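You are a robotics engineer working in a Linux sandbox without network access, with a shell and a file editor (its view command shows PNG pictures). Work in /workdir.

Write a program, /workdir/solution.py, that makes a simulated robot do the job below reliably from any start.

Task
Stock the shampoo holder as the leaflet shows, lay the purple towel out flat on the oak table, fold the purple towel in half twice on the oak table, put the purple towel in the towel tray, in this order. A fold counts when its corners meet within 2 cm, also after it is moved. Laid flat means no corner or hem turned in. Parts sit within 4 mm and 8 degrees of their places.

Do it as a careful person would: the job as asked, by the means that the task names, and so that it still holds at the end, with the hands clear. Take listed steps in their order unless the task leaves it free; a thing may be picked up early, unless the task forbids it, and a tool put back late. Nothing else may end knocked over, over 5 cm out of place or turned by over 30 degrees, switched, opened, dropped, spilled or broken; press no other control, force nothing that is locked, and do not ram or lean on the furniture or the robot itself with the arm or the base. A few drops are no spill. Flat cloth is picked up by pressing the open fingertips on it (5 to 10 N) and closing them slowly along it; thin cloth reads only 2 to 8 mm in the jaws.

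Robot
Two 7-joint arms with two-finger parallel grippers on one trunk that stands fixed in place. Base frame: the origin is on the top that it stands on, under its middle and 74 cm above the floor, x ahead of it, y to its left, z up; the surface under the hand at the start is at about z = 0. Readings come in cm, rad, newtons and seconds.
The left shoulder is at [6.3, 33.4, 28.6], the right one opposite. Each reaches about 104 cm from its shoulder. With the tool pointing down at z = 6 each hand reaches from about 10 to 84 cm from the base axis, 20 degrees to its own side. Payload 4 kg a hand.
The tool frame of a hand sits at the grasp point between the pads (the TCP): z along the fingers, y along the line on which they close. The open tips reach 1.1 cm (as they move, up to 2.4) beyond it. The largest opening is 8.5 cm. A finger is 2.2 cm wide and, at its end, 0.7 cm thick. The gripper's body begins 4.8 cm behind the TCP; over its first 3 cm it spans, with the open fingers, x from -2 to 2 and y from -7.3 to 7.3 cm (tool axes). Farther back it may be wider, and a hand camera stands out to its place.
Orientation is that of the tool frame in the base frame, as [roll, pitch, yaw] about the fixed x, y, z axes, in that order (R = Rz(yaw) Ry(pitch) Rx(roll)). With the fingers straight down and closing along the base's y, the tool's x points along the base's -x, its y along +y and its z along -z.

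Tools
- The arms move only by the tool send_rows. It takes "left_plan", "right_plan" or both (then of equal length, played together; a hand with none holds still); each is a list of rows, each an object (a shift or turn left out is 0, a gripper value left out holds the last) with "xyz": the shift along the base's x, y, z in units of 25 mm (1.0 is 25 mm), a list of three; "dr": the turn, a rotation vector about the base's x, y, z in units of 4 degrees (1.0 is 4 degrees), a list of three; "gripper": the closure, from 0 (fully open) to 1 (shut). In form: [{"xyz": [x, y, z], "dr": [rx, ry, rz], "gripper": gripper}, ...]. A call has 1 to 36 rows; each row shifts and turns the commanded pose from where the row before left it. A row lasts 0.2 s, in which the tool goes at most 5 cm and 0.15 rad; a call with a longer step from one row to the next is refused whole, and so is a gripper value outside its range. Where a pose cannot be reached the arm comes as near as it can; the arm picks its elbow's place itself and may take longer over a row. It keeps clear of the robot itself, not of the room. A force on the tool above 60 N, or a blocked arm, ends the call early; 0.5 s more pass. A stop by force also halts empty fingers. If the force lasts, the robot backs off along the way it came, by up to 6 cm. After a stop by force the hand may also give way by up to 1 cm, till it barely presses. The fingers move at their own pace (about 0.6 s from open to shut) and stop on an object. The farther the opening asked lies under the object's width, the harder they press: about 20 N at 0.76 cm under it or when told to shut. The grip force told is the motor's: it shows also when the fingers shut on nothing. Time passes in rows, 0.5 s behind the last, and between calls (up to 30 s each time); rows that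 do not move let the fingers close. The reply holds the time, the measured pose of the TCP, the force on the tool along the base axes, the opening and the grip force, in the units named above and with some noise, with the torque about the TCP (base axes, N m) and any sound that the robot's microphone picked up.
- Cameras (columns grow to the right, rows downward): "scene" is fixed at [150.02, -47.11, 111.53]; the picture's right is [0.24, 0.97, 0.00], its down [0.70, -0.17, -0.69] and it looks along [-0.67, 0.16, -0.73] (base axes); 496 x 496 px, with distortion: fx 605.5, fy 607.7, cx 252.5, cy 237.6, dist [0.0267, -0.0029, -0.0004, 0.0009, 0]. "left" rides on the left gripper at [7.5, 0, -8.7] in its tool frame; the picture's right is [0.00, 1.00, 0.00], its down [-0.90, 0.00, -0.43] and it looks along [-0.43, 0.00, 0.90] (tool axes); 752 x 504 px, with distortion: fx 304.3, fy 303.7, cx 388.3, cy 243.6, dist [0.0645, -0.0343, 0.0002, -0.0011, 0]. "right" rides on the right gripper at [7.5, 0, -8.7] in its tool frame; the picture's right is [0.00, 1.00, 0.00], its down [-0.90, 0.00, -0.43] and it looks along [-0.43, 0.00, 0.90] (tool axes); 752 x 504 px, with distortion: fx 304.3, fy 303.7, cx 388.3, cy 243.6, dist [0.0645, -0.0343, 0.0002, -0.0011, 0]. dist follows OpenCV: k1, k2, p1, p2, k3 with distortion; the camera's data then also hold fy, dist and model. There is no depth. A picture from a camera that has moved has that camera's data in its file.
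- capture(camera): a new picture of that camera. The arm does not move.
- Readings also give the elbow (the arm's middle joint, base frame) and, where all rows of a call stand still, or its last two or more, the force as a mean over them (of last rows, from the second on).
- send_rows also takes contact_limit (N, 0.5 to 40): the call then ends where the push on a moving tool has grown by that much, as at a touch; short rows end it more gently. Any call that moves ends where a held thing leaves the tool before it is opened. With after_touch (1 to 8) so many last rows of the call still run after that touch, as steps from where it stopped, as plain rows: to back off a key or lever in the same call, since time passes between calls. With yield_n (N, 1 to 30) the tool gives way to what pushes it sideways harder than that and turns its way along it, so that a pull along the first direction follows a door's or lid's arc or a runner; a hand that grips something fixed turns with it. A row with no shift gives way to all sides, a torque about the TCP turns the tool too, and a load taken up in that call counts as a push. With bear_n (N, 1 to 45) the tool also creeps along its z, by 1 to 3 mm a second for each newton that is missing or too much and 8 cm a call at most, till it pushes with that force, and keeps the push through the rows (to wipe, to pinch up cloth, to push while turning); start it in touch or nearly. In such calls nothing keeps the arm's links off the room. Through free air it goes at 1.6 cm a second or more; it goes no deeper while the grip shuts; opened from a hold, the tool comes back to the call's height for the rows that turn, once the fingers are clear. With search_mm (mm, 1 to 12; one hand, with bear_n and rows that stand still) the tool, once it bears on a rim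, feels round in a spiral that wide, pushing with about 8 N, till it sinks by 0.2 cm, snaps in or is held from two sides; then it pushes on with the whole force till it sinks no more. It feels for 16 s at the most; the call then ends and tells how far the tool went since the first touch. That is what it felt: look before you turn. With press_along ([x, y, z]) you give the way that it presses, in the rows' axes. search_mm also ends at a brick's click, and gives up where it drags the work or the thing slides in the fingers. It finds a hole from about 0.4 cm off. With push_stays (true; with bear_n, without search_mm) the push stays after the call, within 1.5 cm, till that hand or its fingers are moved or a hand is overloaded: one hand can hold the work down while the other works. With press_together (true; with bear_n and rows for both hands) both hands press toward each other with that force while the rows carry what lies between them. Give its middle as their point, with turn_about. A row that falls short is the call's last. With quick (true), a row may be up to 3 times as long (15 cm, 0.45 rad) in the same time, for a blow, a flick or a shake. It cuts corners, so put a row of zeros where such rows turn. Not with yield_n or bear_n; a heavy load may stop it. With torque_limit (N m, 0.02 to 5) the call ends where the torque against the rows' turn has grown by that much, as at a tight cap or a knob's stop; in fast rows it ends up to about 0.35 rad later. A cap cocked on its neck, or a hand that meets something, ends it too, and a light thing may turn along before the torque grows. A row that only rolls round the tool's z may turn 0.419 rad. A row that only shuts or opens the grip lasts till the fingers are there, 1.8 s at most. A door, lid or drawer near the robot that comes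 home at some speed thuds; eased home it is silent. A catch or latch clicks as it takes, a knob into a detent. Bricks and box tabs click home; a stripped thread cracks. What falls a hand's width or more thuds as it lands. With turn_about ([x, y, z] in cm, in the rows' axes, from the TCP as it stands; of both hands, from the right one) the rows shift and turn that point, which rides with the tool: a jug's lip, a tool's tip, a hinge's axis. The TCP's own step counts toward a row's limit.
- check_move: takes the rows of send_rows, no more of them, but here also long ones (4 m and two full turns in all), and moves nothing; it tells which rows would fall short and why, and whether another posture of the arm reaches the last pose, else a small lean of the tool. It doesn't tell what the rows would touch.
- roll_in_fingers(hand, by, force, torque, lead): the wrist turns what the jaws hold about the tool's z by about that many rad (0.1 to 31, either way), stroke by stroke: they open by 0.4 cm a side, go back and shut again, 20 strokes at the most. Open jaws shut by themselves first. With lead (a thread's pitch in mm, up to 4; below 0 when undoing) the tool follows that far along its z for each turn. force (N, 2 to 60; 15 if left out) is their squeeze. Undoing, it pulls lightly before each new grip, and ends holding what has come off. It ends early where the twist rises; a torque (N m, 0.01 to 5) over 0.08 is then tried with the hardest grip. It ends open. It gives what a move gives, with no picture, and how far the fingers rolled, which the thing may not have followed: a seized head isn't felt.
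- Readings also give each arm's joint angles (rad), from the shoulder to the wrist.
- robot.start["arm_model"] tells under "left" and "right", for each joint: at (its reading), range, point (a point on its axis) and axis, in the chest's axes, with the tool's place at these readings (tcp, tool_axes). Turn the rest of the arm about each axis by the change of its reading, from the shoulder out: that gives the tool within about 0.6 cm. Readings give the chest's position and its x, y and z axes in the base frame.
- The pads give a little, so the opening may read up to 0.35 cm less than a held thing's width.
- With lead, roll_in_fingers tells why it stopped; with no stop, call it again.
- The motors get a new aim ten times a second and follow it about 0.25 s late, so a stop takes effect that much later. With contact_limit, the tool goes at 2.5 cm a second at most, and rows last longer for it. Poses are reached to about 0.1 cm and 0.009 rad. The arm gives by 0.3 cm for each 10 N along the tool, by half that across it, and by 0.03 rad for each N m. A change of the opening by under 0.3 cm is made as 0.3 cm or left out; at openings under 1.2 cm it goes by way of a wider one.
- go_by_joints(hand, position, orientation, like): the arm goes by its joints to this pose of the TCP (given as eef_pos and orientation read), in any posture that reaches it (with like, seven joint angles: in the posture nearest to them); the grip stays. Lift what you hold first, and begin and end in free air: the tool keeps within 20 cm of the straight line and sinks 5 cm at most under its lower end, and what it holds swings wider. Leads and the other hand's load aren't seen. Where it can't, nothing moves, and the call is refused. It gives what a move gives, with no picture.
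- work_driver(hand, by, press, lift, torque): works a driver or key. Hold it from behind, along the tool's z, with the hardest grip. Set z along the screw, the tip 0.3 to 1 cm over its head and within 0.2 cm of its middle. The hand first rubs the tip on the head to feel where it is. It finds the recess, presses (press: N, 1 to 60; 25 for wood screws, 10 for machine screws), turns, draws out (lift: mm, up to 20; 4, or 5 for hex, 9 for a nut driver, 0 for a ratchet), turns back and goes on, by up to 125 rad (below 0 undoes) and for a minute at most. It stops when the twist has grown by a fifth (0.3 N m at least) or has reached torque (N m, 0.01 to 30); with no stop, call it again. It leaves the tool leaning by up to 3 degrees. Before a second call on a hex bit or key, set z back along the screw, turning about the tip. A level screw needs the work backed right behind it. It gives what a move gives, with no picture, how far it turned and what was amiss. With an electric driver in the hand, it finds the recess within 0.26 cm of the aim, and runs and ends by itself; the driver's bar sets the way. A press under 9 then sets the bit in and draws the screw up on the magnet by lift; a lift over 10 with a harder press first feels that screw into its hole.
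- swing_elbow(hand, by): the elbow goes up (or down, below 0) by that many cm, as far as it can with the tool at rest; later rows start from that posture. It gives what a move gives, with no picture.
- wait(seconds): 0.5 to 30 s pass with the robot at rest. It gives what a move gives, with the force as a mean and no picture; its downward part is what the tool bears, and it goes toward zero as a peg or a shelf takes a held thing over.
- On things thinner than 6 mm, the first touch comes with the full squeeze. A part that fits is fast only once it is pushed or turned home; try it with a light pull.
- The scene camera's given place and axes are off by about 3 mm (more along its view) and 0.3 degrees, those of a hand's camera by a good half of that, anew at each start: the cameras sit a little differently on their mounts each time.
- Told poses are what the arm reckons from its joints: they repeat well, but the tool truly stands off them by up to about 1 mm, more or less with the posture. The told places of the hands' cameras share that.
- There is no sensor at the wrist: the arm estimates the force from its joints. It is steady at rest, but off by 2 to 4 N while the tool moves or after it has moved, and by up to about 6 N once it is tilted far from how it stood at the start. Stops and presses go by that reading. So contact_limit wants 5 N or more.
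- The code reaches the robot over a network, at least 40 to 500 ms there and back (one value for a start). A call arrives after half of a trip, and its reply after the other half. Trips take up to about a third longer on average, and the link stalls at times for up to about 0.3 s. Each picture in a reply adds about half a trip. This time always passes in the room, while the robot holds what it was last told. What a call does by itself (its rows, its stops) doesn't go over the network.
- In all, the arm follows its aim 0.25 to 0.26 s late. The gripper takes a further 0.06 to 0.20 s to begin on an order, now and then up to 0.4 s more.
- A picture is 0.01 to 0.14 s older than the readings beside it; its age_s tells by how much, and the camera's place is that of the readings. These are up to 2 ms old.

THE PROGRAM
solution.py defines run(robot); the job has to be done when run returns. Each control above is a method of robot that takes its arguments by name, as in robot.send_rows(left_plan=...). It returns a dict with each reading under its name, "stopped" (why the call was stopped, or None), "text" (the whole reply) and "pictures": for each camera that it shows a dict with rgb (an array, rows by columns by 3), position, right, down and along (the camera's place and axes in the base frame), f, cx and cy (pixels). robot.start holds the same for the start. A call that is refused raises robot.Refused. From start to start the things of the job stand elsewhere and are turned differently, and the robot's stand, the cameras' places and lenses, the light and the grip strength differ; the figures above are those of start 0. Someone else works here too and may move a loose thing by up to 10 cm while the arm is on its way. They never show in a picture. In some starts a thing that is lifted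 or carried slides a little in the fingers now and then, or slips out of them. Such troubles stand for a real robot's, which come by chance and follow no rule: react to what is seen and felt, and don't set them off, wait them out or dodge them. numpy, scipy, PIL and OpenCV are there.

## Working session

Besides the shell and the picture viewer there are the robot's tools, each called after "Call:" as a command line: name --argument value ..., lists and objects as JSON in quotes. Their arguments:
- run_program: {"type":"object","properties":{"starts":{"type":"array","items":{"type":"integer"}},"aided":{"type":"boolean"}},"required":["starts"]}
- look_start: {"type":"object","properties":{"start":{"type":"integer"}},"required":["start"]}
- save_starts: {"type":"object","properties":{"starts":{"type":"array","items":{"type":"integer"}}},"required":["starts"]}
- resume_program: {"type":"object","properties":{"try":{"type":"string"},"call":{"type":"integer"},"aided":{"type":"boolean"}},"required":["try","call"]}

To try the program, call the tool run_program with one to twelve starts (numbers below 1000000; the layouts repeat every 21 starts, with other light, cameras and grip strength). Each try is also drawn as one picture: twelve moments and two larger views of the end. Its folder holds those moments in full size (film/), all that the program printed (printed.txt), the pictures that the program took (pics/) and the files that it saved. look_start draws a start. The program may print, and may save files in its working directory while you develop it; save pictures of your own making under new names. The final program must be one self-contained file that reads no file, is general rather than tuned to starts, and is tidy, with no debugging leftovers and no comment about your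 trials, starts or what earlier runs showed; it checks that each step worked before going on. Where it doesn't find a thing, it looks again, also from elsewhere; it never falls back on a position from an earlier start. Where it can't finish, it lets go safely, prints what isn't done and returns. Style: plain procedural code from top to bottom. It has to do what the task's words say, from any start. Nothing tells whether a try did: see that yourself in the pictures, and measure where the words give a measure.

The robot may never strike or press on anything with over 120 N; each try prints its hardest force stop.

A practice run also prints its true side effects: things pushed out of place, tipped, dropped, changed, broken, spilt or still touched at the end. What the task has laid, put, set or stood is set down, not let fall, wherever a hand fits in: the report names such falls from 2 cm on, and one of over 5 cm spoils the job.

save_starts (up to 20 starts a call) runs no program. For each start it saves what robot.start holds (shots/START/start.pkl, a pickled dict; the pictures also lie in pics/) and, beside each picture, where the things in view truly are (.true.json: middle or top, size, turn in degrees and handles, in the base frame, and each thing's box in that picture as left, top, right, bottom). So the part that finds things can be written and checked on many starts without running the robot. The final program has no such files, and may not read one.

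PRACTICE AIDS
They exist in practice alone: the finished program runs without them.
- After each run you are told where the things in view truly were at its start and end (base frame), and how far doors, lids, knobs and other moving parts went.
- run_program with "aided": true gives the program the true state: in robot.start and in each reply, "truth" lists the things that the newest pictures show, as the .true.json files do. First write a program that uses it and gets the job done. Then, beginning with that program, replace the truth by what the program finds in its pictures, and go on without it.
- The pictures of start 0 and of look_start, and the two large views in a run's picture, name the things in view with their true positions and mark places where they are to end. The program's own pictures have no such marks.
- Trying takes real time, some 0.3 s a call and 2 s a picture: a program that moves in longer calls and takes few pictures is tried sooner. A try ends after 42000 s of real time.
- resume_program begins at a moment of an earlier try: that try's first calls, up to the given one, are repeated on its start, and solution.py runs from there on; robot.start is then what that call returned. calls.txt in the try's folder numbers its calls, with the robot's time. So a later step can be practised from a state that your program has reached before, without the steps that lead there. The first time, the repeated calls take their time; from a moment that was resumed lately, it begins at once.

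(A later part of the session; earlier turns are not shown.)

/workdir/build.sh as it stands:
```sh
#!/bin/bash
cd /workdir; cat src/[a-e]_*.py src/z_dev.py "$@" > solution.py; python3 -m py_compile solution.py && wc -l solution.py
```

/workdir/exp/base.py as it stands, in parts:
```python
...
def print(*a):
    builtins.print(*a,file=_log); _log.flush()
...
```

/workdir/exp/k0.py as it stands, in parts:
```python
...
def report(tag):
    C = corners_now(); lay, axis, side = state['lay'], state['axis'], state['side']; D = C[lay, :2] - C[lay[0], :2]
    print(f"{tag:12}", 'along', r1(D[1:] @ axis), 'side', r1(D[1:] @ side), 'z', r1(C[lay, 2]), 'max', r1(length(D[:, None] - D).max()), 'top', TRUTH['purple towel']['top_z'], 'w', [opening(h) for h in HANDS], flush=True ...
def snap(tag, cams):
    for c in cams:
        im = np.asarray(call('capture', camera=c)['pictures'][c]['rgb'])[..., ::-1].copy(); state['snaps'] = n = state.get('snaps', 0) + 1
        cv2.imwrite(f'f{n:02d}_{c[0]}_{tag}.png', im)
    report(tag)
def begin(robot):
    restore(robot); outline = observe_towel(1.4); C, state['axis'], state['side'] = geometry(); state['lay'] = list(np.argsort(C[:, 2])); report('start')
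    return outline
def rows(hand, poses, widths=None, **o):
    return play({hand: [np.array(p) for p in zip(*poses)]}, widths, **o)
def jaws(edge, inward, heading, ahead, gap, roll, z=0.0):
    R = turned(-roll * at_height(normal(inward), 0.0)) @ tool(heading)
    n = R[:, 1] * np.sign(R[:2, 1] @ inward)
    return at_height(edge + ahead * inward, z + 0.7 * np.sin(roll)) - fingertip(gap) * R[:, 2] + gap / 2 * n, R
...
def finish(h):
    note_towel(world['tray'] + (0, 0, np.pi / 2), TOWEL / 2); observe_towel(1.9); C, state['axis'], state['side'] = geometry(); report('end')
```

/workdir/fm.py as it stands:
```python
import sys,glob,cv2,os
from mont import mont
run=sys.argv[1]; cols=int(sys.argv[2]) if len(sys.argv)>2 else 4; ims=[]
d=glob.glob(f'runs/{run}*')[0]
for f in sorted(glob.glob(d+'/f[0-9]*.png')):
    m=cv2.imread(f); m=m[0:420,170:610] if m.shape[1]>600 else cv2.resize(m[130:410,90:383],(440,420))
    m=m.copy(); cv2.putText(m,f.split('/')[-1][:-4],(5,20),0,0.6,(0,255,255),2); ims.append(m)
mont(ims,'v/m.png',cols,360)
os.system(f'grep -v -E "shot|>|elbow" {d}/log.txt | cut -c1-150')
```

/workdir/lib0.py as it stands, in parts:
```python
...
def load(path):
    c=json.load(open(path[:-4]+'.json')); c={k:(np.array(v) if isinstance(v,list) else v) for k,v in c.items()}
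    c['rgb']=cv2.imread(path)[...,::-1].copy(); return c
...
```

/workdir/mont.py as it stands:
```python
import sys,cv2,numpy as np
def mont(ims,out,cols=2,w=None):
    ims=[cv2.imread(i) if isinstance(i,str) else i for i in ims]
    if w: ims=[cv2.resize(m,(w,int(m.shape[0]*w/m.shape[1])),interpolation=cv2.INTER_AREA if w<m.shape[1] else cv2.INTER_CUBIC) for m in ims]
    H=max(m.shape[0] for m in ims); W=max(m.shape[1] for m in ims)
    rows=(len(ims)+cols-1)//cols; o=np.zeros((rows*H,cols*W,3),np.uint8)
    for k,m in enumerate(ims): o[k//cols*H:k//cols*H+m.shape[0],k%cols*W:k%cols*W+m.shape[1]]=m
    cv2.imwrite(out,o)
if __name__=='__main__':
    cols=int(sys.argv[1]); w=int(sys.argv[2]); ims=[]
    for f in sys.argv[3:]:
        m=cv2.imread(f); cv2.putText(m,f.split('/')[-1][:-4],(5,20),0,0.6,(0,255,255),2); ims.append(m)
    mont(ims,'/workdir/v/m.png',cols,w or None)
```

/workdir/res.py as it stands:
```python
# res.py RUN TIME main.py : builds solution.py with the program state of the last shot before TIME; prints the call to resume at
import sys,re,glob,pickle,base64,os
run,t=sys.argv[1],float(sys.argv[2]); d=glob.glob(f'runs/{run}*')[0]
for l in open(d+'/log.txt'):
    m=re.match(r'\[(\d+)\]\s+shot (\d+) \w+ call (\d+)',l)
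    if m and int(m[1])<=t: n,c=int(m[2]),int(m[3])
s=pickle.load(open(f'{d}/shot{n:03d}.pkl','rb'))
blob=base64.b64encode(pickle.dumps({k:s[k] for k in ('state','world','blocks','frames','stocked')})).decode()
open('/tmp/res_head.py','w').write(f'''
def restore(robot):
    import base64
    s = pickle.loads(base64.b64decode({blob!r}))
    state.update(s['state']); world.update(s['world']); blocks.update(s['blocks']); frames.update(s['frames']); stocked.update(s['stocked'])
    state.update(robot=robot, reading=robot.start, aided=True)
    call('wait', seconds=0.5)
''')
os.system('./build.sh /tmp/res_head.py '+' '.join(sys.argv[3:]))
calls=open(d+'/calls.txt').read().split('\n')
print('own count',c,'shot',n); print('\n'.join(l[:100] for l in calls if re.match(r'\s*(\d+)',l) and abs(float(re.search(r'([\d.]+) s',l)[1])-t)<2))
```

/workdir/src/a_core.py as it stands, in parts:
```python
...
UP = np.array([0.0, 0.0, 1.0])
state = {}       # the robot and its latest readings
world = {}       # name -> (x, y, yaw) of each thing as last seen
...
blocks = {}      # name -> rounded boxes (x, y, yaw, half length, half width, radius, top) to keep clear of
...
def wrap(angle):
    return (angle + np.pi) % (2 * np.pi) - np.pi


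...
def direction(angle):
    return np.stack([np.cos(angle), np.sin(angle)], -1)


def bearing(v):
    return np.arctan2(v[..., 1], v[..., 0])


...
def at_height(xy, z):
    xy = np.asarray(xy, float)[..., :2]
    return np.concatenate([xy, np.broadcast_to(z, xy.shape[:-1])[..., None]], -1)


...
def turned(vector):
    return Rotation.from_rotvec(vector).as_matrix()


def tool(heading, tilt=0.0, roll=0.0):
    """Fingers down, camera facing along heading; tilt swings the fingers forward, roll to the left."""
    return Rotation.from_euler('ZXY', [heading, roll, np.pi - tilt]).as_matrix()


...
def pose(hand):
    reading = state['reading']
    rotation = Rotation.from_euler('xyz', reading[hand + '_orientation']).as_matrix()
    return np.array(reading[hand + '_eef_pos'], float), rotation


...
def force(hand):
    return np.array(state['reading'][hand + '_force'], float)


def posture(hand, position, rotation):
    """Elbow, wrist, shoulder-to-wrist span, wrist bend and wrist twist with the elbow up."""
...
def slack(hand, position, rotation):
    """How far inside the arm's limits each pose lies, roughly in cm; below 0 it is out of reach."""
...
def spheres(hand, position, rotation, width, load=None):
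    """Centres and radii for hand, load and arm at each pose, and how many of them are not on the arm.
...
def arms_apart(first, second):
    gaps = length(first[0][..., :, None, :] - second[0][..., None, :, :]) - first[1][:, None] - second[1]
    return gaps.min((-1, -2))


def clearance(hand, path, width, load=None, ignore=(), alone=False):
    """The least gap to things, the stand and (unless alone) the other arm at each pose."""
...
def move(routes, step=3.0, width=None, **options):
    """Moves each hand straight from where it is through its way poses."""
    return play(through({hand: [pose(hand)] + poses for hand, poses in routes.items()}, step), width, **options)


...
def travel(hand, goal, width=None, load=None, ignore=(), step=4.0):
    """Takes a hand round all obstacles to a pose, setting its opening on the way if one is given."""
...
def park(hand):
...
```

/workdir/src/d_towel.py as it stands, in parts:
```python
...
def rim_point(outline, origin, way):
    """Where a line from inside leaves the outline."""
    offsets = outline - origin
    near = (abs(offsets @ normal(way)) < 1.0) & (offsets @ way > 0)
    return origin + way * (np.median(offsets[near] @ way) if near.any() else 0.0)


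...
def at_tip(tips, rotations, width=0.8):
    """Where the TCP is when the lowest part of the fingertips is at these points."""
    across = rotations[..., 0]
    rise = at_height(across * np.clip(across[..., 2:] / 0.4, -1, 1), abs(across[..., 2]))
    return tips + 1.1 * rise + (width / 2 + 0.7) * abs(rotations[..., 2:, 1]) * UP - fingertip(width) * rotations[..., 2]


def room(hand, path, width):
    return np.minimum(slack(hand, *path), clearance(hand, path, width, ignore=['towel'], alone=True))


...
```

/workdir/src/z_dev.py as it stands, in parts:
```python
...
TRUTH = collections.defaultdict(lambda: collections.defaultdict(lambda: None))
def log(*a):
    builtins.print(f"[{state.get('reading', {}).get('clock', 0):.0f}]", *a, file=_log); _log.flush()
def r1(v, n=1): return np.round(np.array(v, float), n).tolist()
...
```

```bash
cd /workdir && ls runs | tail -32 | tr '\n' ' '; ls runs/030* | head -60; for d in runs/030* runs/031* runs/032*; do echo == $d; grep -v -E "shot|>|elbow" $d/log.txt | cut -c1-170 | tail -22; done
```

```text
028_start145 029_start1 029_start10 029_start11 029_start12 029_start13 029_start15 029_start19 029_start2 029_start22 029_start6 029_start8 029_start9 030_start13 031_start13 032_start13 033_start0 033_start1 033_start10 033_start12 033_start13 033_start17 033_start19 033_start2 033_start4 033_start6 033_start8 033_start9 034_start13 035_start13 036_start13 037_start13 calls.txt
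f01_l_press.png
f02_r_press.png
f03_l_gap5.5.png
f04_r_gap5.5.png
f05_l_gap3.5.png
f06_r_gap3.5.png
f07_l_gap0.png
f08_r_gap0.png
f09_l_lift.png
f10_r_lift.png
f11_l_down.png
f12_r_down.png
f13_l_laid.png
f14_r_laid.png
f15_l_open1.png
f16_r_open1.png
f17_l_open2.png
f18_r_open2.png
f19_l_away1.png
f20_r_away1.png
f21_l_away2.png
f22_r_away2.png
film
film.png
log.txt
pics
printed.txt
shot030.pkl
solution.py
== runs/030_start13
[294] towel [37.31, 29.32, 1.46] [22.31, 13.51] area 0.252 1 T [[42.2, 17.4, 0.8], [42.8, 17.8, 0.3], [42.4, 18.8, 2.1], [42.3, 17.4, 1.5]] open 0.27 top 3.4 gaps 01:0.7 
start        along [0.5, 0.5, -0.9] side [-0.6, -0.5, -0.5] z [0.3, 0.8, 1.5, 2.1] max 1.4 top 3.4 w [8.51, 5.52]
press        along [0.5, 0.5, -0.9] side [-0.6, -0.5, -0.5] z [0.3, 0.9, 1.5, 2.1] max 1.4 top 3.4 w [7.59, 8.51]
gap5.5       along [0.4, 0.5, -1.1] side [-0.8, -0.6, -0.4] z [0.3, 0.9, 1.4, 2.8] max 1.6 top 5.0 w [5.36, 8.51]
gap3.5       along [0.5, 0.6, -1.9] side [-1.0, -0.9, 0.1] z [0.3, 0.9, 1.5, 5.0] max 2.7 top 6.0 w [3.4, 8.51]
gap0         along [0.2, -0.3, -5.4] side [-0.7, -0.0, 1.3] z [0.3, 0.8, 3.5, 6.3] max 5.9 top 6.3 w [1.84, 8.51]
[319] lean [-0.06, -0.56, -0.83] [-0.11, -0.99]
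lift         along [-0.8, -2.5, -7.4] side [1.9, 3.1, 4.3] z [2.5, 6.2, 8.7, 9.1] max 8.6 top 10.2 w [1.56, 8.51]
down         along [-2.7, -5.0, -7.7] side [2.2, 3.3, 3.0] z [12.3, 18.8, 21.0, 20.6] max 8.3 top 21.0 w [1.13, 8.51]
laid         along [-2.2, -2.1, -3.9] side [1.4, 0.3, -0.4] z [0.3, 4.0, 8.4, 9.1] max 3.9 top 9.1 w [1.08, 8.51]
open1        along [-2.5, -2.9, -4.7] side [1.2, 0.7, -0.4] z [0.5, 5.0, 8.5, 9.4] max 4.7 top 9.4 w [2.6, 8.51]
open2        along [-3.7, -4.8, -7.8] side [1.1, -0.1, -1.8] z [0.4, 6.2, 8.8, 8.8] max 8.1 top 8.8 w [6.49, 8.51]
away1        along [-3.6, -5.8, -9.5] side [1.7, -0.8, -2.6] z [0.3, 6.8, 9.1, 8.0] max 9.8 top 9.1 w [6.49, 8.51]
away2        along [-3.8, -6.1, -9.8] side [1.6, -0.8, -2.6] z [0.3, 6.8, 9.0, 7.6] max 10.1 top 9.0 w [6.49, 8.51]
== runs/031_start13
[294] towel [37.36, 29.33, 1.46] [22.3, 13.45] area 0.252 1 T [[42.2, 17.4, 0.8], [42.8, 17.8, 0.3], [42.4, 18.8, 2.1], [42.3, 17.4, 1.5]] open 0.27 top 3.4 gaps 01:0.7 3
start        along [0.5, 0.5, -0.9] side [-0.6, -0.5, -0.5] z [0.3, 0.8, 1.5, 2.1] max 1.4 top 3.4 w [8.51, 5.52]
[294] 1.2 [[38.0, 34.7], [38.4, 38.0], [39.1, 41.2], [40.0, 44.0], [41.2, 46.6], [42.9, 48.7], [45.1, 50.3], [47.9, 51.2], [51.1, 51.2], [54.3, 50.3], [57.4, 48.9], [60.2
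[299] pinch left [38.6, 40.0] [-0.11, -0.99] tilt -0.0 shift -0.15 1.0
[306]    shut True -0.25 1.84 [-0.8, 1.7, 7.3]
shut         along [0.5, 0.6, -0.9] side [-0.6, -0.4, -0.4] z [0.3, 0.8, 1.5, 2.1] max 1.4 top 5.0 w [1.84, 5.52]
p2           along [0.5, 0.6, -0.9] side [-0.6, -0.4, -0.4] z [0.3, 0.8, 1.5, 2.1] max 1.4 top 6.7 w [1.73, 5.52]
p7           along [0.5, 0.6, -0.9] side [-0.6, -0.5, -0.5] z [0.3, 0.8, 1.5, 2.1] max 1.5 top 6.4 w [1.4, 5.52]
p11          along [-0.1, -0.0, -0.9] side [-0.8, -0.7, 0.3] z [0.3, 0.8, 1.5, 2.1] max 1.4 top 8.5 w [1.31, 5.52]
p14          along [-0.4, -0.2, -0.1] side [-0.6, -0.7, 1.0] z [0.3, 0.8, 1.3, 2.5] max 1.7 top 8.5 w [1.24, 5.52]
p17          along [-0.2, 0.1, 0.0] side [1.9, 1.8, 3.3] z [0.7, 1.3, 1.9, 2.4] max 3.3 top 6.1 w [1.24, 5.52]
[322]    laid [1.24] T [[58.3, 38.3, 1.3], [56.4, 38.3, 0.7], [59.7, 37.9, 2.4], [58.2, 38.0, 1.9]] open 0.25 top 6.1 gaps 01:1.9 32:1.5 03:0.3 12:3.3 02:1.5 13:1.8
free         along [-0.2, 0.1, 0.0] side [1.9, 1.7, 3.3] z [0.7, 1.3, 1.9, 2.4] max 3.3 top 4.5 w [6.55, 5.52]
[331] towel [66.94, 45.64, 0.11] [22.52, 14.29] area 0.268 1 T [[58.3, 38.3, 1.3], [56.4, 38.3, 0.7], [59.7, 37.9, 2.4], [58.1, 38.0, 1.9]] open 0.27 top 4.5 gaps 01:1.9 
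end          along [-1.9, -1.7, -3.2] side [0.2, 0.5, 0.8] z [0.7, 1.3, 1.9, 2.4] max 3.3 top 4.5 w [8.51, 5.52]
== runs/032_start13
[294] towel [37.36, 29.33, 1.46] [22.3, 13.45] area 0.252 1 T [[42.2, 17.4, 0.8], [42.8, 17.8, 0.3], [42.4, 18.8, 2.1], [42.3, 17.4, 1.5]] open 0.27 top 3.4 gaps 01:0.7 3
start        along [0.5, 0.5, -0.9] side [-0.6, -0.5, -0.5] z [0.3, 0.8, 1.5, 2.1] max 1.4 top 3.4 w [8.51, 5.52]
[294] [-0.09, -0.78, -0.62] [-0.11, -0.99] 2.0 1.1
[303] [-0.8, 1.5, 5.0]
before       along [0.5, 0.5, -0.9] side [-0.6, -0.5, -0.5] z [0.3, 0.8, 1.5, 2.1] max 1.4 top 3.4 w [4.53, 5.52]
[306] [-0.8, 2.5, 1.9]
under        along [0.5, 0.5, -0.9] side [-0.6, -0.6, -0.6] z [0.3, 0.8, 1.5, 2.1] max 1.4 top 3.2 w [4.53, 5.52]
[310] [-0.6, -0.2, 6.4]
shut         along [0.5, 0.6, -1.2] side [-0.6, -0.4, -0.4] z [0.3, 0.9, 1.6, 2.0] max 1.7 top 3.6 w [0.69, 5.52]
p2           along [0.4, 0.3, -1.5] side [-0.6, -0.5, -0.4] z [0.3, 0.9, 1.6, 2.0] max 1.8 top 5.3 w [0.6, 5.52]
p7           along [0.5, 0.3, -1.6] side [-0.7, -0.5, -0.4] z [0.3, 0.9, 1.6, 2.0] max 2.1 top 4.9 w [0.53, 5.52]
p11          along [0.5, 0.3, -1.5] side [-0.7, -0.6, -0.4] z [0.3, 0.9, 1.6, 2.0] max 2.0 top 7.1 w [0.48, 5.52]
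p14          along [0.5, 0.3, -2.1] side [-0.6, -0.6, 0.3] z [0.3, 0.9, 1.5, 1.9] max 2.8 top 7.1 w [0.48, 5.52]
p17          along [-0.3, -0.3, -3.5] side [-0.3, -0.3, 1.1] z [0.7, 1.3, 1.9, 2.4] max 3.7 top 4.6 w [0.44, 5.52]
[323]    laid [0.44] T [[55.7, 41.1, 1.3], [55.4, 40.8, 0.7], [58.9, 39.7, 2.4], [55.7, 41.1, 1.9]] open 0.26 top 4.6 gaps 01:0.4 32:3.5 03:0.0 12:3.7 02:3.5 13:0.4
free         along [-0.3, -0.3, -3.5] side [-0.3, -0.4, 1.2] z [0.7, 1.3, 1.9, 2.4] max 3.7 top 4.5 w [4.99, 5.52]
[335] towel [67.28, 46.58, 3.12] [23.27, 14.06] area 0.27 1 T [[55.7, 41.1, 1.3], [55.4, 40.8, 0.7], [58.9, 39.6, 2.4], [55.7, 41.2, 1.9]] open 0.28 top 4.5 gaps 01:0.4 3
end          along [-0.3, -0.3, -3.5] side [-0.3, -0.4, 1.1] z [0.7, 1.3, 1.9, 2.4] max 3.7 top 4.5 w [8.51, 5.52]
```

```bash
cd /workdir && python3 fm.py 036 5
```

```text
[294] towel [37.36, 29.33, 1.46] [22.3, 13.45] area 0.252 1 T [[42.2, 17.4, 0.8], [42.8, 17.8, 0.3], [42.4, 18.8, 2.1], [42.3, 17.4, 1.5]] open 0.27 t
start        along [0.5, 0.5, -0.9] side [-0.6, -0.5, -0.5] z [0.3, 0.8, 1.5, 2.1] max 1.4 top 3.4 w [8.51, 5.52]
[301] [-0.9, -1.6, 4.4]
pressed      along [0.4, 0.5, -0.9] side [-0.6, -0.5, -0.5] z [0.3, 0.5, 1.0, 1.1] max 1.4 top 2.9 w [8.51, 5.52]
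[305] [-1.6, -1.8, 13.2]
shut         along [0.5, 0.5, -0.9] side [-0.6, -0.0, -0.3] z [0.2, 0.4, 0.6, 0.8] max 1.4 top 5.3 w [2.05, 5.52]
up           along [0.4, 0.5, -0.9] side [-0.4, 0.3, -0.0] z [11.6, 13.4, 13.5, 13.8] max 1.4 top 18.4 w [1.96, 5.52]
[309] [41.4, 30.8, 11.3] [41.5, 26.9, 17.0]
over         along [0.2, 0.2, -1.2] side [-0.4, 0.2, -0.0] z [11.8, 13.8, 13.9, 14.0] max 1.5 top 18.6 w [1.84, 5.52]
[317] [71.3, 45.2, 11.0] [67.8, 44.9, 17.3]
half         along [0.3, 0.2, -1.1] side [-0.5, 0.1, -0.1] z [4.5, 6.4, 6.6, 6.7] max 1.5 top 11.2 w [1.84, 5.52]
low          along [0.6, 0.5, -0.8] side [0.0, 0.6, 0.4] z [0.6, 2.5, 2.6, 2.7] max 1.5 top 7.3 w [1.84, 5.52]
[326] [-3.4, -3.7, 10.3]
down         along [0.9, 0.8, -0.5] side [-1.1, -0.6, -0.8] z [0.7, 1.1, 1.3, 1.4] max 1.4 top 5.9 w [1.84, 5.52]
[330] [0.2, -6.4, 4.6]
open         along [0.9, 1.0, -0.6] side [-1.1, -0.6, -0.6] z [0.7, 1.1, 1.3, 1.0] max 1.6 top 5.4 w [8.51, 5.52]
free         along [1.0, 1.1, 0.0] side [-1.1, -0.3, -0.1] z [0.7, 1.4, 1.5, 1.9] max 1.5 top 5.9 w [8.51, 5.52]
[340] towel [64.57, 43.55, 0.14] [21.27, 14.14] area 0.21 1 T [[55.6, 40.5, 1.4], [56.6, 39.4, 0.7], [56.6, 39.5, 1.9], [55.5, 39.7, 1.5]] open 0.21 t
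end          along [0.8, 1.0, -0.0] side [-1.2, -0.5, -0.1] z [0.7, 1.4, 1.5, 1.9] max 1.5 top 5.9 w [8.51, 5.52]
end          along [0.8, 1.0, -0.0] side [-1.2, -0.5, -0.1] z [0.7, 1.4, 1.5, 1.9] max 1.5 top 5.9 w [8.51, 5.52]
```

View /workdir/v/m.png

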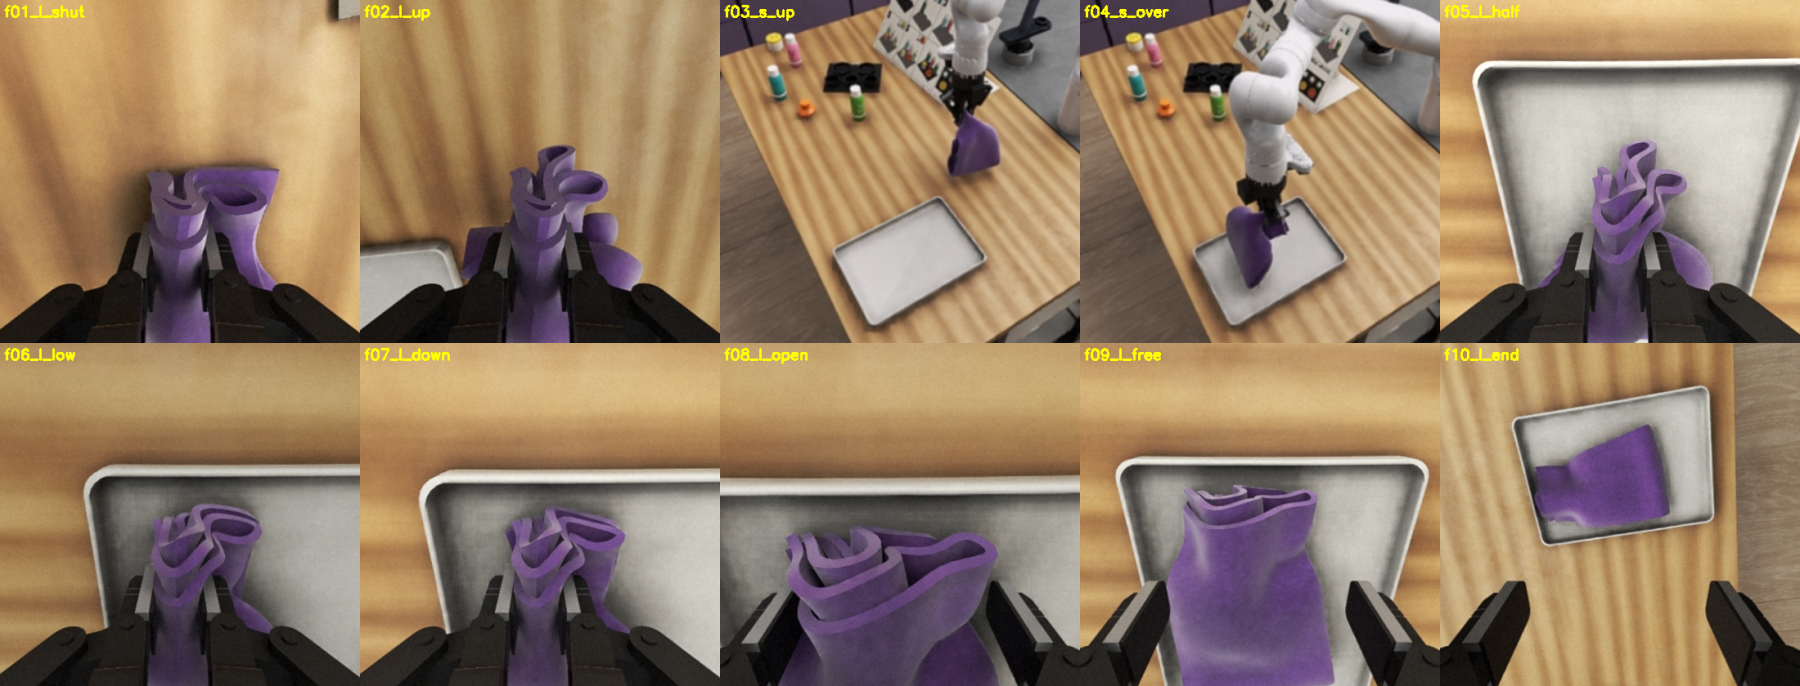

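```bash
cd /workdir && cat > exp/k8.py <<'EOF'
W0, BACK, MARGIN, Z, W1 = 6.2, 3.5, 2.0, 1.0, 7.5
def run(robot):
    try:
        outline = begin(robot); axis, side = state['axis'], state['side']; c = world['towel'][:2].copy(); A = 'left'
        end = rim_point(outline, c, axis); flank = rim_point(outline, end - BACK * axis, side); R0 = tool(bearing(-axis))
        def ruck(g, z, flank=flank, side=side, R=R0):
            g = max(g, 1.8); return at_tip(at_height(flank - (MARGIN + g / 2) * side, z), R, g), R
        park('right'); travel(A, ruck(W0, 8.0), W0); move({A: [ruck(W0, 2.8)]}, 1.5); f0 = force(A)
        move({A: [ruck(W0, Z)]}, 0.4); log(r1(force(A) - f0)); report('pressed')
        gaps = np.r_[np.arange(W0 - 0.5, 0, -0.5), 0, 0]; rows(A, [ruck(g, Z) for g in gaps], gaps); log(r1(force(A) - f0)); snap('shut', [A])
        move({A: [ruck(0, 16.0, flank - 7 * axis)]}, 1.0); snap('up', [A, 'scene']); log(TRUTH['purple towel']['centre'], r1(pose(A)[0]))
        tray = world['tray']; axis2 = -direction(tray[2] + np.pi / 2) * np.sign(direction(tray[2] + np.pi / 2)[0]); spin = turned(wrap(bearing(axis2) - bearing(axis)) * UP)
        side2 = spin[:2, :2] @ side; flank2 = tray[:2] + (10.5 - BACK) * axis2 + 6.0 * side2
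        there = lambda g, z, s=0, l=0: ruck(g, z, flank2 + s * axis2 + l * side2, side2, spin @ R0)
        move({A: [there(0, 17.0, -9, -4)]}, 2.0); state['axis'], state['side'] = axis2, side2; snap('over', ['scene']); log(TRUTH['purple towel']['centre'], r1(pose(A)[0]))
        move({A: [there(0, 13.5, -9, -4), there(0, 7.5, -3, -3)]}, 0.8); snap('half', [A])
        move({A: [there(0, 3.6, 0, 1.5)]}, 0.6); snap('low', [A])
        move({A: [there(0, Z + 0.5)]}, 0.5); log(r1(force(A) - f0)); snap('down', [A])
        gaps = np.r_[np.arange(2.0, W1 + 0.1, 0.5), W1]; rows(A, [there(g, Z + 0.5) for g in gaps], gaps); log(r1(force(A) - f0)); snap('open', [A])
        move({A: [there(W1, 9.0)]}, 1.0); snap('free', [A]); finish(A); snap('end', [A])
    except Exception: log(traceback.format_exc())
EOF
python3 res.py 029_start13 291 exp/k0.py exp/k8.py
```

```text
1762 solution.py
own count 136 shot 29
135 291.4 s send_rows
136 291.5 s capture
137 291.8 s check_move
138 292.0 s check_move
```

Call:
resume_program --try "029_start13" --call 136 --aided true

```text
start 13: the program ran to its end; ended at 341 s after 43 calls; force stops 0; side effects: none; picture: runs/038_start13/film.png
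truly, at the start (base frame, cm): shampoo holder middle [51.8, -18.1, 1.5], turned -31.0 degrees; small shampoo bottle middle [74.7, -21.3, 5.8], turned 55.0 degrees; small rinse bottle middle [65.0, -33.8, 5.8], turned 133.0 degrees; scalp tonic bottle middle [58.0, -1.1, 5.8], turned -32.0 degrees; small mask tub middle [67.5, -46.5, 2.1], turned -95.0 degrees; scalp brush middle [70.4, -10.6, 2.4], turned 153.0 degrees; purple towel middle [61.2, 14.9, 2.1], its own corners [[64.0, 16.3, 0.3], [70.8, 10.0, 1.8], [69.2, 9.5, 4.8], [44.6, 10.6, 0.7]], 30% lying open; oak table top [49.8, 9.0, 0.0], turned 90.0 degrees; towel tray top [68.0, 45.5, 0.5], turned 90.0 degrees; shampoo holder leaflet middle [26.7, -9.9, 13.3], turned 97.0 degrees
truly, at the end (base frame, cm): shampoo holder middle [51.8, -18.1, 1.5], turned -31.0 degrees; small shampoo bottle middle [74.7, -21.3, 5.8], turned 55.0 degrees; small rinse bottle middle [65.0, -33.8, 5.8], turned 133.0 degrees; scalp tonic bottle middle [58.0, -1.1, 5.8], turned -32.0 degrees; small mask tub middle [67.5, -46.5, 2.1], turned -95.0 degrees; scalp brush middle [70.4, -10.6, 2.4], turned 153.0 degrees; purple towel middle [66.2, 45.4, 2.2], its own corners [[56.9, 39.7, 1.5], [57.9, 44.0, 0.8], [59.1, 39.8, 3.8], [57.6, 39.4, 3.5]], 23% lying open; oak table top [49.8, 9.0, 0.0], turned 90.0 degrees; towel tray top [68.0, 45.5, 0.5], turned 90.0 degrees; towel tray middle [68.0, 45.5, 1.1], turned 90.0 degrees
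```

```bash
cd /workdir && python3 fm.py 038 5
```

```text
[294] towel [37.36, 29.33, 1.46] [22.3, 13.45] area 0.252 1 T [[42.2, 17.4, 0.8], [42.8, 17.8, 0.3], [42.4, 18.8, 2.1], [42.3, 17.4, 1.5]] open 0.27 t
start        along [0.5, 0.5, -0.9] side [-0.6, -0.5, -0.5] z [0.3, 0.8, 1.5, 2.1] max 1.4 top 3.4 w [8.51, 5.52]
[302] [0.2, 2.2, 7.3]
pressed      along [0.5, 0.6, -0.9] side [-0.6, -0.4, -0.6] z [0.3, 0.6, 1.1, 1.2] max 1.5 top 3.1 w [6.33, 5.52]
[305] [-3.5, -0.5, 12.8]
shut         along [0.4, 0.5, -0.9] side [-0.7, -0.6, -0.6] z [0.2, 0.5, 1.0, 1.0] max 1.4 top 4.0 w [1.84, 5.52]
up           along [0.4, 0.4, -1.1] side [-0.2, 0.4, 0.5] z [11.9, 13.7, 14.4, 14.7] max 1.6 top 17.9 w [1.68, 5.52]
[310] [41.1, 31.6, 10.9] [41.1, 28.5, 18.0]
over         along [0.0, -1.0, -2.3] side [0.0, -0.2, 0.1] z [13.2, 15.0, 15.9, 16.2] max 2.3 top 19.4 w [1.52, 5.52]
[318] [72.5, 46.5, 11.2] [70.3, 46.5, 19.3]
half         along [-0.0, -0.9, -2.3] side [0.4, 0.3, 0.6] z [3.5, 5.6, 6.5, 6.8] max 2.4 top 10.1 w [1.52, 5.52]
low          along [1.3, 0.3, -1.0] side [3.7, 3.6, 3.9] z [0.7, 1.6, 2.5, 2.8] max 4.0 top 6.1 w [1.56, 5.52]
[328] [-0.8, -10.9, 14.4]
down         along [1.3, 0.2, -1.1] side [3.6, 3.2, 3.3] z [0.6, 0.7, 1.5, 1.7] max 3.8 top 4.7 w [1.56, 5.52]
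[332] [-0.6, -8.0, 14.0]
open         along [1.3, 0.1, -1.1] side [3.6, 3.2, 3.3] z [0.6, 0.7, 1.4, 1.5] max 3.8 top 6.2 w [7.59, 5.52]
free         along [1.0, 0.3, -1.2] side [4.3, 4.6, 4.2] z [0.8, 1.5, 3.5, 3.8] max 4.6 top 6.6 w [7.91, 5.52]
[340] towel [65.96, 45.79, 3.07] [21.18, 13.89] area 0.228 1 T [[56.9, 39.7, 1.5], [57.9, 44.0, 0.8], [59.1, 39.8, 3.8], [57.6, 39.4, 3.5]] open 0.23 
end          along [0.7, -0.0, -1.5] side [4.4, 4.6, 4.1] z [0.8, 1.5, 3.5, 3.8] max 4.6 top 6.6 w [8.51, 5.52]
end          along [0.7, -0.0, -1.5] side [4.4, 4.6, 4.1] z [0.8, 1.5, 3.5, 3.8] max 4.6 top 6.6 w [8.51, 5.52]
```

View /workdir/v/m.png

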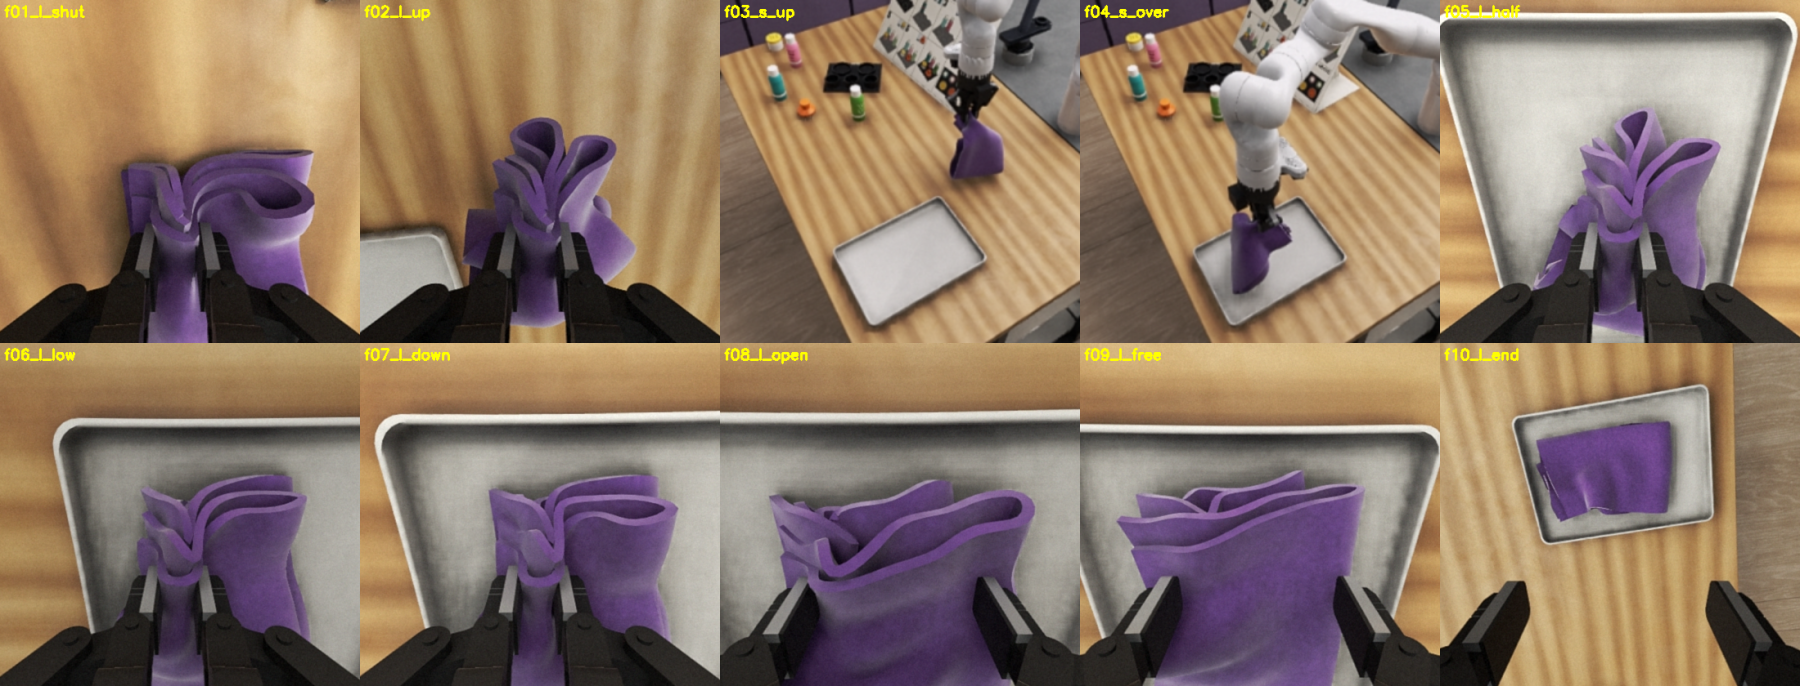

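```bash
cd /workdir && cat exp/k7.py; cat t_k4.py; grep -v -E "shot|>|elbow" runs/037*/log.txt | cut -c1-150; cat dev.py
```

```text
BACK, MARGIN, Z, G = 3.0, 1.3, 1.2, 4.5
def run(robot):
    try:
        outline = begin(robot); axis, side = state['axis'], state['side']; c = world['towel'][:2].copy(); A = 'left'
        end = rim_point(outline, c, axis); flank = rim_point(outline, end - BACK * axis, side); R0 = tool(bearing(-axis))
        def ruck(g, z, flank=flank, side=side, R=R0):
            g = max(g, 1.8); return at_tip(at_height(flank - (MARGIN + g / 2) * side, z), R, g), R
        park('right'); travel(A, ruck(8.5, 8.0), 8.5); move({A: [ruck(8.5, 2.8)]}, 1.5); f0 = force(A)
        move({A: [ruck(8.5, Z)]}, 0.4); log(r1(force(A) - f0)); report('pressed')
        gaps = np.r_[np.arange(8.0, G - 0.1, -0.5), G]; rows(A, [ruck(g, Z) for g in gaps], gaps); log(r1(force(A) - f0)); snap('arch', [A])
        p, R = ruck(G, Z); rows(A, [(p + z * UP, R) for z in (0.5, 1.0, 1.5, 2.5, 4, 6, 8)], [G, G + 0.5, G + 1.2, G + 2, G + 2, G + 2, G + 2]); snap('free', [A])
        edge = rim_point(outline, flank - (MARGIN + G / 2) * side, axis); inward = -axis; heading = bearing(-side); w = 6.5
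        J = lambda a, g, z=0.0, r=0.9: jaws(edge, inward, heading, a, g, r, z)
        travel(A, J(-4, w, 6.0), w); move({A: [J(-2.0, w, 0.8)]}, 1.5); move({A: [J(-1.0, w, 0.05)]}, 0.5); snap('before', [A])
        move({A: [J(1.8, w, 0.05)]}, 0.5); snap('in', [A])
        move({A: [J(3.0, w, 1.2, 1.05)]}, 0.5); snap('deep', [A])
        gaps = np.r_[np.arange(6.0, 0, -0.6), 0, 0]; rows(A, [J(3.0, max(g, 1.0), 1.2, 1.05) for g in gaps], gaps); snap('shut', [A])
        move({A: [J(4, 1.0, 6.0, 0.9), J(15, 1.0, 22.0, 0.5)]}, 1.5); snap('up', [A, 'scene']); log(TRUTH['purple towel']['centre'], r1(pose(A)[0]))
        tray = world['tray']; axis2 = -direction(tray[2] + np.pi / 2) * np.sign(direction(tray[2] + np.pi / 2)[0]); turn = wrap(bearing(axis2) - bearing(axis))
        side2 = turned(turn * UP)[:2, :2] @ side; edge2 = tray[:2] + 11.5 * axis2 + 3.2 * side2
        K = lambda a, g, z, r: jaws(edge2, -axis2, heading + turn, a, g, r, z + 0.5)
        move({A: [K(21, 1.0, 24.0, 0.5)]}, 2.5); state['axis'], state['side'] = axis2, side2; snap('over', ['scene']); log(TRUTH['purple towel']['centre'], r1(pose(A)[0]))
        move({A: [K(21, 1.0, 20.5, 0.5), K(17, 1.0, 15, 0.6), K(6, 1.0, 5.5, 0.9), K(3, 1.0, 2.0, 1.0)]}, 1.3); snap('down', [A]); log(r1(room(A, K(3, 4.0, 2.0, 1.0), 4.0)))
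        gaps = np.arange(1.5, 4.6, 0.75); rows(A, [K(3, g, 2.0, 1.0) for g in gaps], gaps); snap('open', [A])
        move({A: [K(1, 4.5, 1.5, 0.9), K(-1.5, 4.5, 2.2, 0.9), K(-3, 4.5, 7, 0.9)]}, 0.7); snap('out', [A]); finish(A); snap('end', [A])
    except Exception: log(traceback.format_exc())
import pickle,glob,re,numpy as np
src=''.join(open(f'src/{n}').read() for n in ('a_core.py','b_see.py','c_stock.py','d_towel.py'))
exec(src); exec(open('exp/k0.py').read())
d='runs/029_start13'
for l in open(d+'/log.txt'):
    m=re.match(r'\[(\d+)\]\s+shot (\d+) \w+ call (\d+)',l)
    if m and int(m[1])<=291: n=int(m[2])
s=pickle.load(open(f'{d}/shot{n:03d}.pkl','rb')); state.update(s['state']); world.update(s['world']); blocks.update(s['blocks']); state['reading']=s['reading']
axis=np.array([-0.11,-0.99]); side=np.array([0.99,-0.11]); c=np.array([37.36,29.33]); edge=c+11.15*axis+2*side
for h in HANDS:
  for f in (1,-1):
    for r in (0.6,0.7,0.8,0.9):
        p=jaws(edge,-axis,bearing(f*side),2,5.0,r); print(h,f,r,np.round([slack(h,*p),clearance(h,p,5.0,ignore=['towel'],alone=True)],1),np.round(posture(h,*p)[2:],2))
[294] towel [37.36, 29.33, 1.46] [22.3, 13.45] area 0.252 1 T [[42.2, 17.4, 0.8], [42.8, 17.8, 0.3], [42.4, 18.8, 2.1], [42.3, 17.4, 1.5]] open 0.27 t
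start        along [0.5, 0.5, -0.9] side [-0.6, -0.5, -0.5] z [0.3, 0.8, 1.5, 2.1] max 1.4 top 3.4 w [8.51, 5.52]
[301] [1.0, 1.9, 4.8]
pressed      along [0.4, 0.5, -0.9] side [-0.6, -0.5, -0.5] z [0.3, 0.5, 1.0, 1.1] max 1.4 top 2.9 w [8.51, 5.52]
[304] [-1.9, 0.2, 6.8]
arch         along [0.5, 0.6, -0.9] side [-0.6, -0.4, -0.5] z [0.2, 0.5, 0.9, 0.9] max 1.5 top 4.1 w [4.39, 5.52]
free         along [0.5, 0.4, -0.8] side [-0.6, -0.3, -0.6] z [0.3, 0.9, 1.5, 2.1] max 1.3 top 3.1 w [6.55, 5.52]
before       along [0.5, 0.4, -0.8] side [-0.6, -0.3, -0.6] z [0.3, 0.9, 1.5, 2.1] max 1.3 top 3.1 w [6.55, 5.52]
in           along [0.3, 0.3, -1.1] side [-0.6, 0.1, -0.0] z [0.3, 0.8, 2.2, 2.6] max 1.5 top 4.2 w [6.55, 5.52]
deep         along [0.3, -0.2, -1.6] side [-0.5, 0.6, 0.4] z [0.4, 2.1, 4.1, 4.0] max 2.0 top 5.7 w [6.55, 5.52]
shut         along [0.2, 0.0, -1.6] side [-1.1, 0.5, 0.5] z [0.3, 1.7, 2.0, 3.5] max 2.4 top 3.9 w [0.87, 5.52]
up           along [-5.4, -5.8, -7.9] side [11.5, 13.1, 12.9] z [5.9, 23.1, 23.4, 24.0] max 15.1 top 25.0 w [0.85, 5.52]
[328] [39.6, 33.9, 12.8] [40.8, 32.1, 24.6]
over         along [-7.0, -7.3, -8.3] side [10.1, 11.6, 11.6] z [8.1, 25.6, 26.5, 26.1] max 14.3 top 27.5 w [0.85, 5.52]
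[332] [78.6, 43.6, 15.2] [77.1, 42.6, 27.2]
down         along [-3.6, -4.6, -3.6] side [6.2, 5.3, 3.8] z [0.8, 13.2, 14.3, 14.6] max 7.2 top 15.2 w [0.85, 5.52]
[339] 1.2
[339] Traceback (most recent call last):
  File "solution.py", line 237, in call
    reply = getattr(state['robot'], control)(**arguments)
           ~~~~~~~~~~~~^^
Refused: row 1 steps farther than a row can; nothing moved

During handling of the above exception, another exception occurred:

Traceback (most recent call last):
  File "solution.py", line 1765, in run
    gaps = np.arange(1.5, 4.6, 0.75); rows(A, [K(3, g, 2.0, 1.0) for g in gaps], gaps); snap('open', [A])
                                      ~~~~^^^^^^^^^^^^^^^^^^^^^^^^^^^^^^^^^^^^^^^^^^^^
  File "solution.py", line 1725, in rows
    return play({hand: [np.array(p) for p in zip(*poses)]}, widths, **o)
  File "solution.py", line 258, in play
    reply = call('send_rows', **{hand + '_plan': rows[first:first + 36] for hand, rows in plans.items()}, **options)
  File "solution.py", line 1661, in call
    r = _call(control, **arguments)
  File "solution.py", line 239, in call
    raise Trouble(f'{control} was refused: {refusal}')

import pickle,glob,sys,time
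import os
_src=''.join(open('/workdir/src/'+f).read() for f in sorted(os.listdir('/workdir/src')) if f[0] in 'abcde' and f.endswith('.py'))
exec(_src)
from mont import mont
def log(*a): print(*a)
def r1(v,n=1): return np.round(np.array(v,float),n).tolist()
TN={'shampoo bottle':'small shampoo bottle','rinse bottle':'small rinse bottle','tonic bottle':'scalp tonic bottle','mask tub':'small mask tub','scalp brush':'scalp brush'}
def shot(run,n):
    d=pickle.load(open(glob.glob(f'/workdir/runs/{run}*/shot{n:03d}.pkl')[0],'rb'))
    d['rgb']=cv2.imdecode(d['png'],1); state.clear(); state.update(d['state']); state['reading']=d['reading']
    world.clear(); world.update(d['world']); blocks.clear(); blocks.update(d['blocks']); frames.clear(); frames.update(d.get('frames',{})); stocked.clear(); stocked.update(d.get('stocked',()))
    v=digest(d['name'],d); v['rgb']=d['rgb']; v['T']=d['truth']; return v
def show(v,pts=(),crop=None,scale=1,col=(0,0,255)):
    im=cv2.resize(v['rgb'][...,::-1],None,fx=scale,fy=scale,interpolation=cv2.INTER_CUBIC)
    for p in project(v,np.array(pts)) if len(pts) else []: cv2.circle(im,tuple(np.round((p+0.5)*scale-0.5).astype(int).tolist()),1,col,-1)
    if crop is not None:
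        c=project(v,np.array(crop[0],float))*scale; h=crop[1]*scale
        im=cv2.getRectSubPix(im,(2*h,2*h),(float(c[0]),float(c[1])))
    return im
exec([l for l in open('/workdir/src/z_dev.py') if l.startswith('V = ')][0])
def tt(): return None
```

```bash
cd /workdir && cat > t_k9.py <<'EOF'
import pickle,glob,re,numpy as np
src=''.join(open(f'src/{n}').read() for n in ('a_core.py','b_see.py','c_stock.py','d_towel.py'))
exec(src); exec(open('exp/k0.py').read())
s=pickle.load(open('runs/029_start13/shot029.pkl','rb')); state.update(s['state']); world.update(s['world']); blocks.update(s['blocks']); state['reading']=s['reading']
print({k:np.round(v,1) for k,v in world.items()})
axis=np.array([-0.11,-0.99]); side=np.array([0.99,-0.11]); c=np.array([37.36,29.33]); edge=c+11.15*axis+2.5*side
for f in (1,-1):
    for r in (0.7,0.8,0.9,1.0):
        p=jaws(edge,-axis,bearing(f*side),2.5,6.0,r); print('A',f,r,np.round([slack('right',*p),clearance('right',p,6.0,ignore=['towel'],alone=True)],1),np.round(posture('right',*p)[2:],2),end=' ')
        for back in (7,9):
          for g in (1,-1):
            for t in (0,0.3):
                R=tool(bearing(g*axis),g*t); q=at_tip(at_height(edge-back*axis,1.2),R,4.5),R
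                print(f'({back},{g},{t}):',np.round([room('left',q,8.5),arms_apart(spheres('right',*p,6.0),spheres('left',*q,4.5))],1),end=' ')
        print()
EOF
python3 t_k9.py
```

```text
{'table': array([50.5,  8.6,  1.6]), 'leaflet': array([26.8, -9.7, -1.4]), 'tray': array([68.1, 45.7,  1.6]), 'holder': array([ 52. , -17.9,   2.6]), 'towel': array([37.4, 28.8,  1.5]), 'spread': array([31.1, 40.4,  1.6])}
A 1 0.7 [ 3.  -0.6] [46.51  0.4   0.84] (7,1,0): [ 1.9 -1.9] (7,1,0.3): [5.1 0.5] (7,-1,0): [ 1.9 -3.5] (7,-1,0.3): [ 5.1 -0.9] (9,1,0): [ 1.7 -0. ] (9,1,0.3): [5.6 1.4] (9,-1,0): [ 1.7 -2.1] (9,-1,0.3): [ 5.6 -0.8] 
A 1 0.8 [ 7.1 -1.4] [44.5   0.54  1.12] (7,1,0): [ 1.9 -0.8] (7,1,0.3): [5.1 0.6] (7,-1,0): [ 1.9 -2.3] (7,-1,0.3): [ 5.1 -1. ] (9,1,0): [1.7 1. ] (9,1,0.3): [5.6 1.7] (9,-1,0): [ 1.7 -2.9] (9,-1,0.3): [ 5.6 -0.2] 
A 1 0.9 [11.9 -2.2] [42.84  0.7   1.3 ] (7,1,0): [1.9 0.1] (7,1,0.3): [5.1 0.8] (7,-1,0): [ 1.9 -2.4] (7,-1,0.3): [ 5.1 -0.6] (9,1,0): [1.7 1.8] (9,1,0.3): [5.6 2.1] (9,-1,0): [ 1.7 -3. ] (9,-1,0.3): [5.6 0.6] 
A 1 1.0 [15.6 -2.6] [41.58  0.86  1.41] (7,1,0): [1.9 0.9] (7,1,0.3): [5.1 1.2] (7,-1,0): [ 1.9 -2.8] (7,-1,0.3): [5.1 0.2] (9,1,0): [1.7 2.3] (9,1,0.3): [5.6 2.6] (9,-1,0): [ 1.7 -2.2] (9,-1,0.3): [5.6 1.6] 
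A -1 0.7 [3. 3.] [46.51  0.4   3.98] (7,1,0): [ 1.9 -1.9] (7,1,0.3): [5.1 0.5] (7,-1,0): [ 1.9 -3.5] (7,-1,0.3): [ 5.1 -0.9] (9,1,0): [ 1.7 -0. ] (9,1,0.3): [5.6 1.4] (9,-1,0): [ 1.7 -2.1] (9,-1,0.3): [ 5.6 -0.8] 
A -1 0.8 [7.1 2.6] [44.5   0.54  4.27] (7,1,0): [ 1.9 -0.8] (7,1,0.3): [5.1 0.6] (7,-1,0): [ 1.9 -2.3] (7,-1,0.3): [ 5.1 -1. ] (9,1,0): [1.7 1. ] (9,1,0.3): [5.6 1.7] (9,-1,0): [ 1.7 -2.9] (9,-1,0.3): [ 5.6 -0.2] 
A -1 0.9 [11.9  2.3] [42.84  0.7   4.44] (7,1,0): [1.9 0.1] (7,1,0.3): [5.1 0.8] (7,-1,0): [ 1.9 -2.4] (7,-1,0.3): [ 5.1 -0.6] (9,1,0): [1.7 1.8] (9,1,0.3): [5.6 2.1] (9,-1,0): [ 1.7 -3. ] (9,-1,0.3): [5.6 0.6] 
A -1 1.0 [15.6  1.5] [41.58  0.86  4.55] (7,1,0): [1.9 0.9] (7,1,0.3): [5.1 1.2] (7,-1,0): [ 1.9 -2.8] (7,-1,0.3): [5.1 0.2] (9,1,0): [1.7 2.3] (9,1,0.3): [5.6 2.6] (9,-1,0): [ 1.7 -2.2] (9,-1,0.3): [5.6 1.6] 
```

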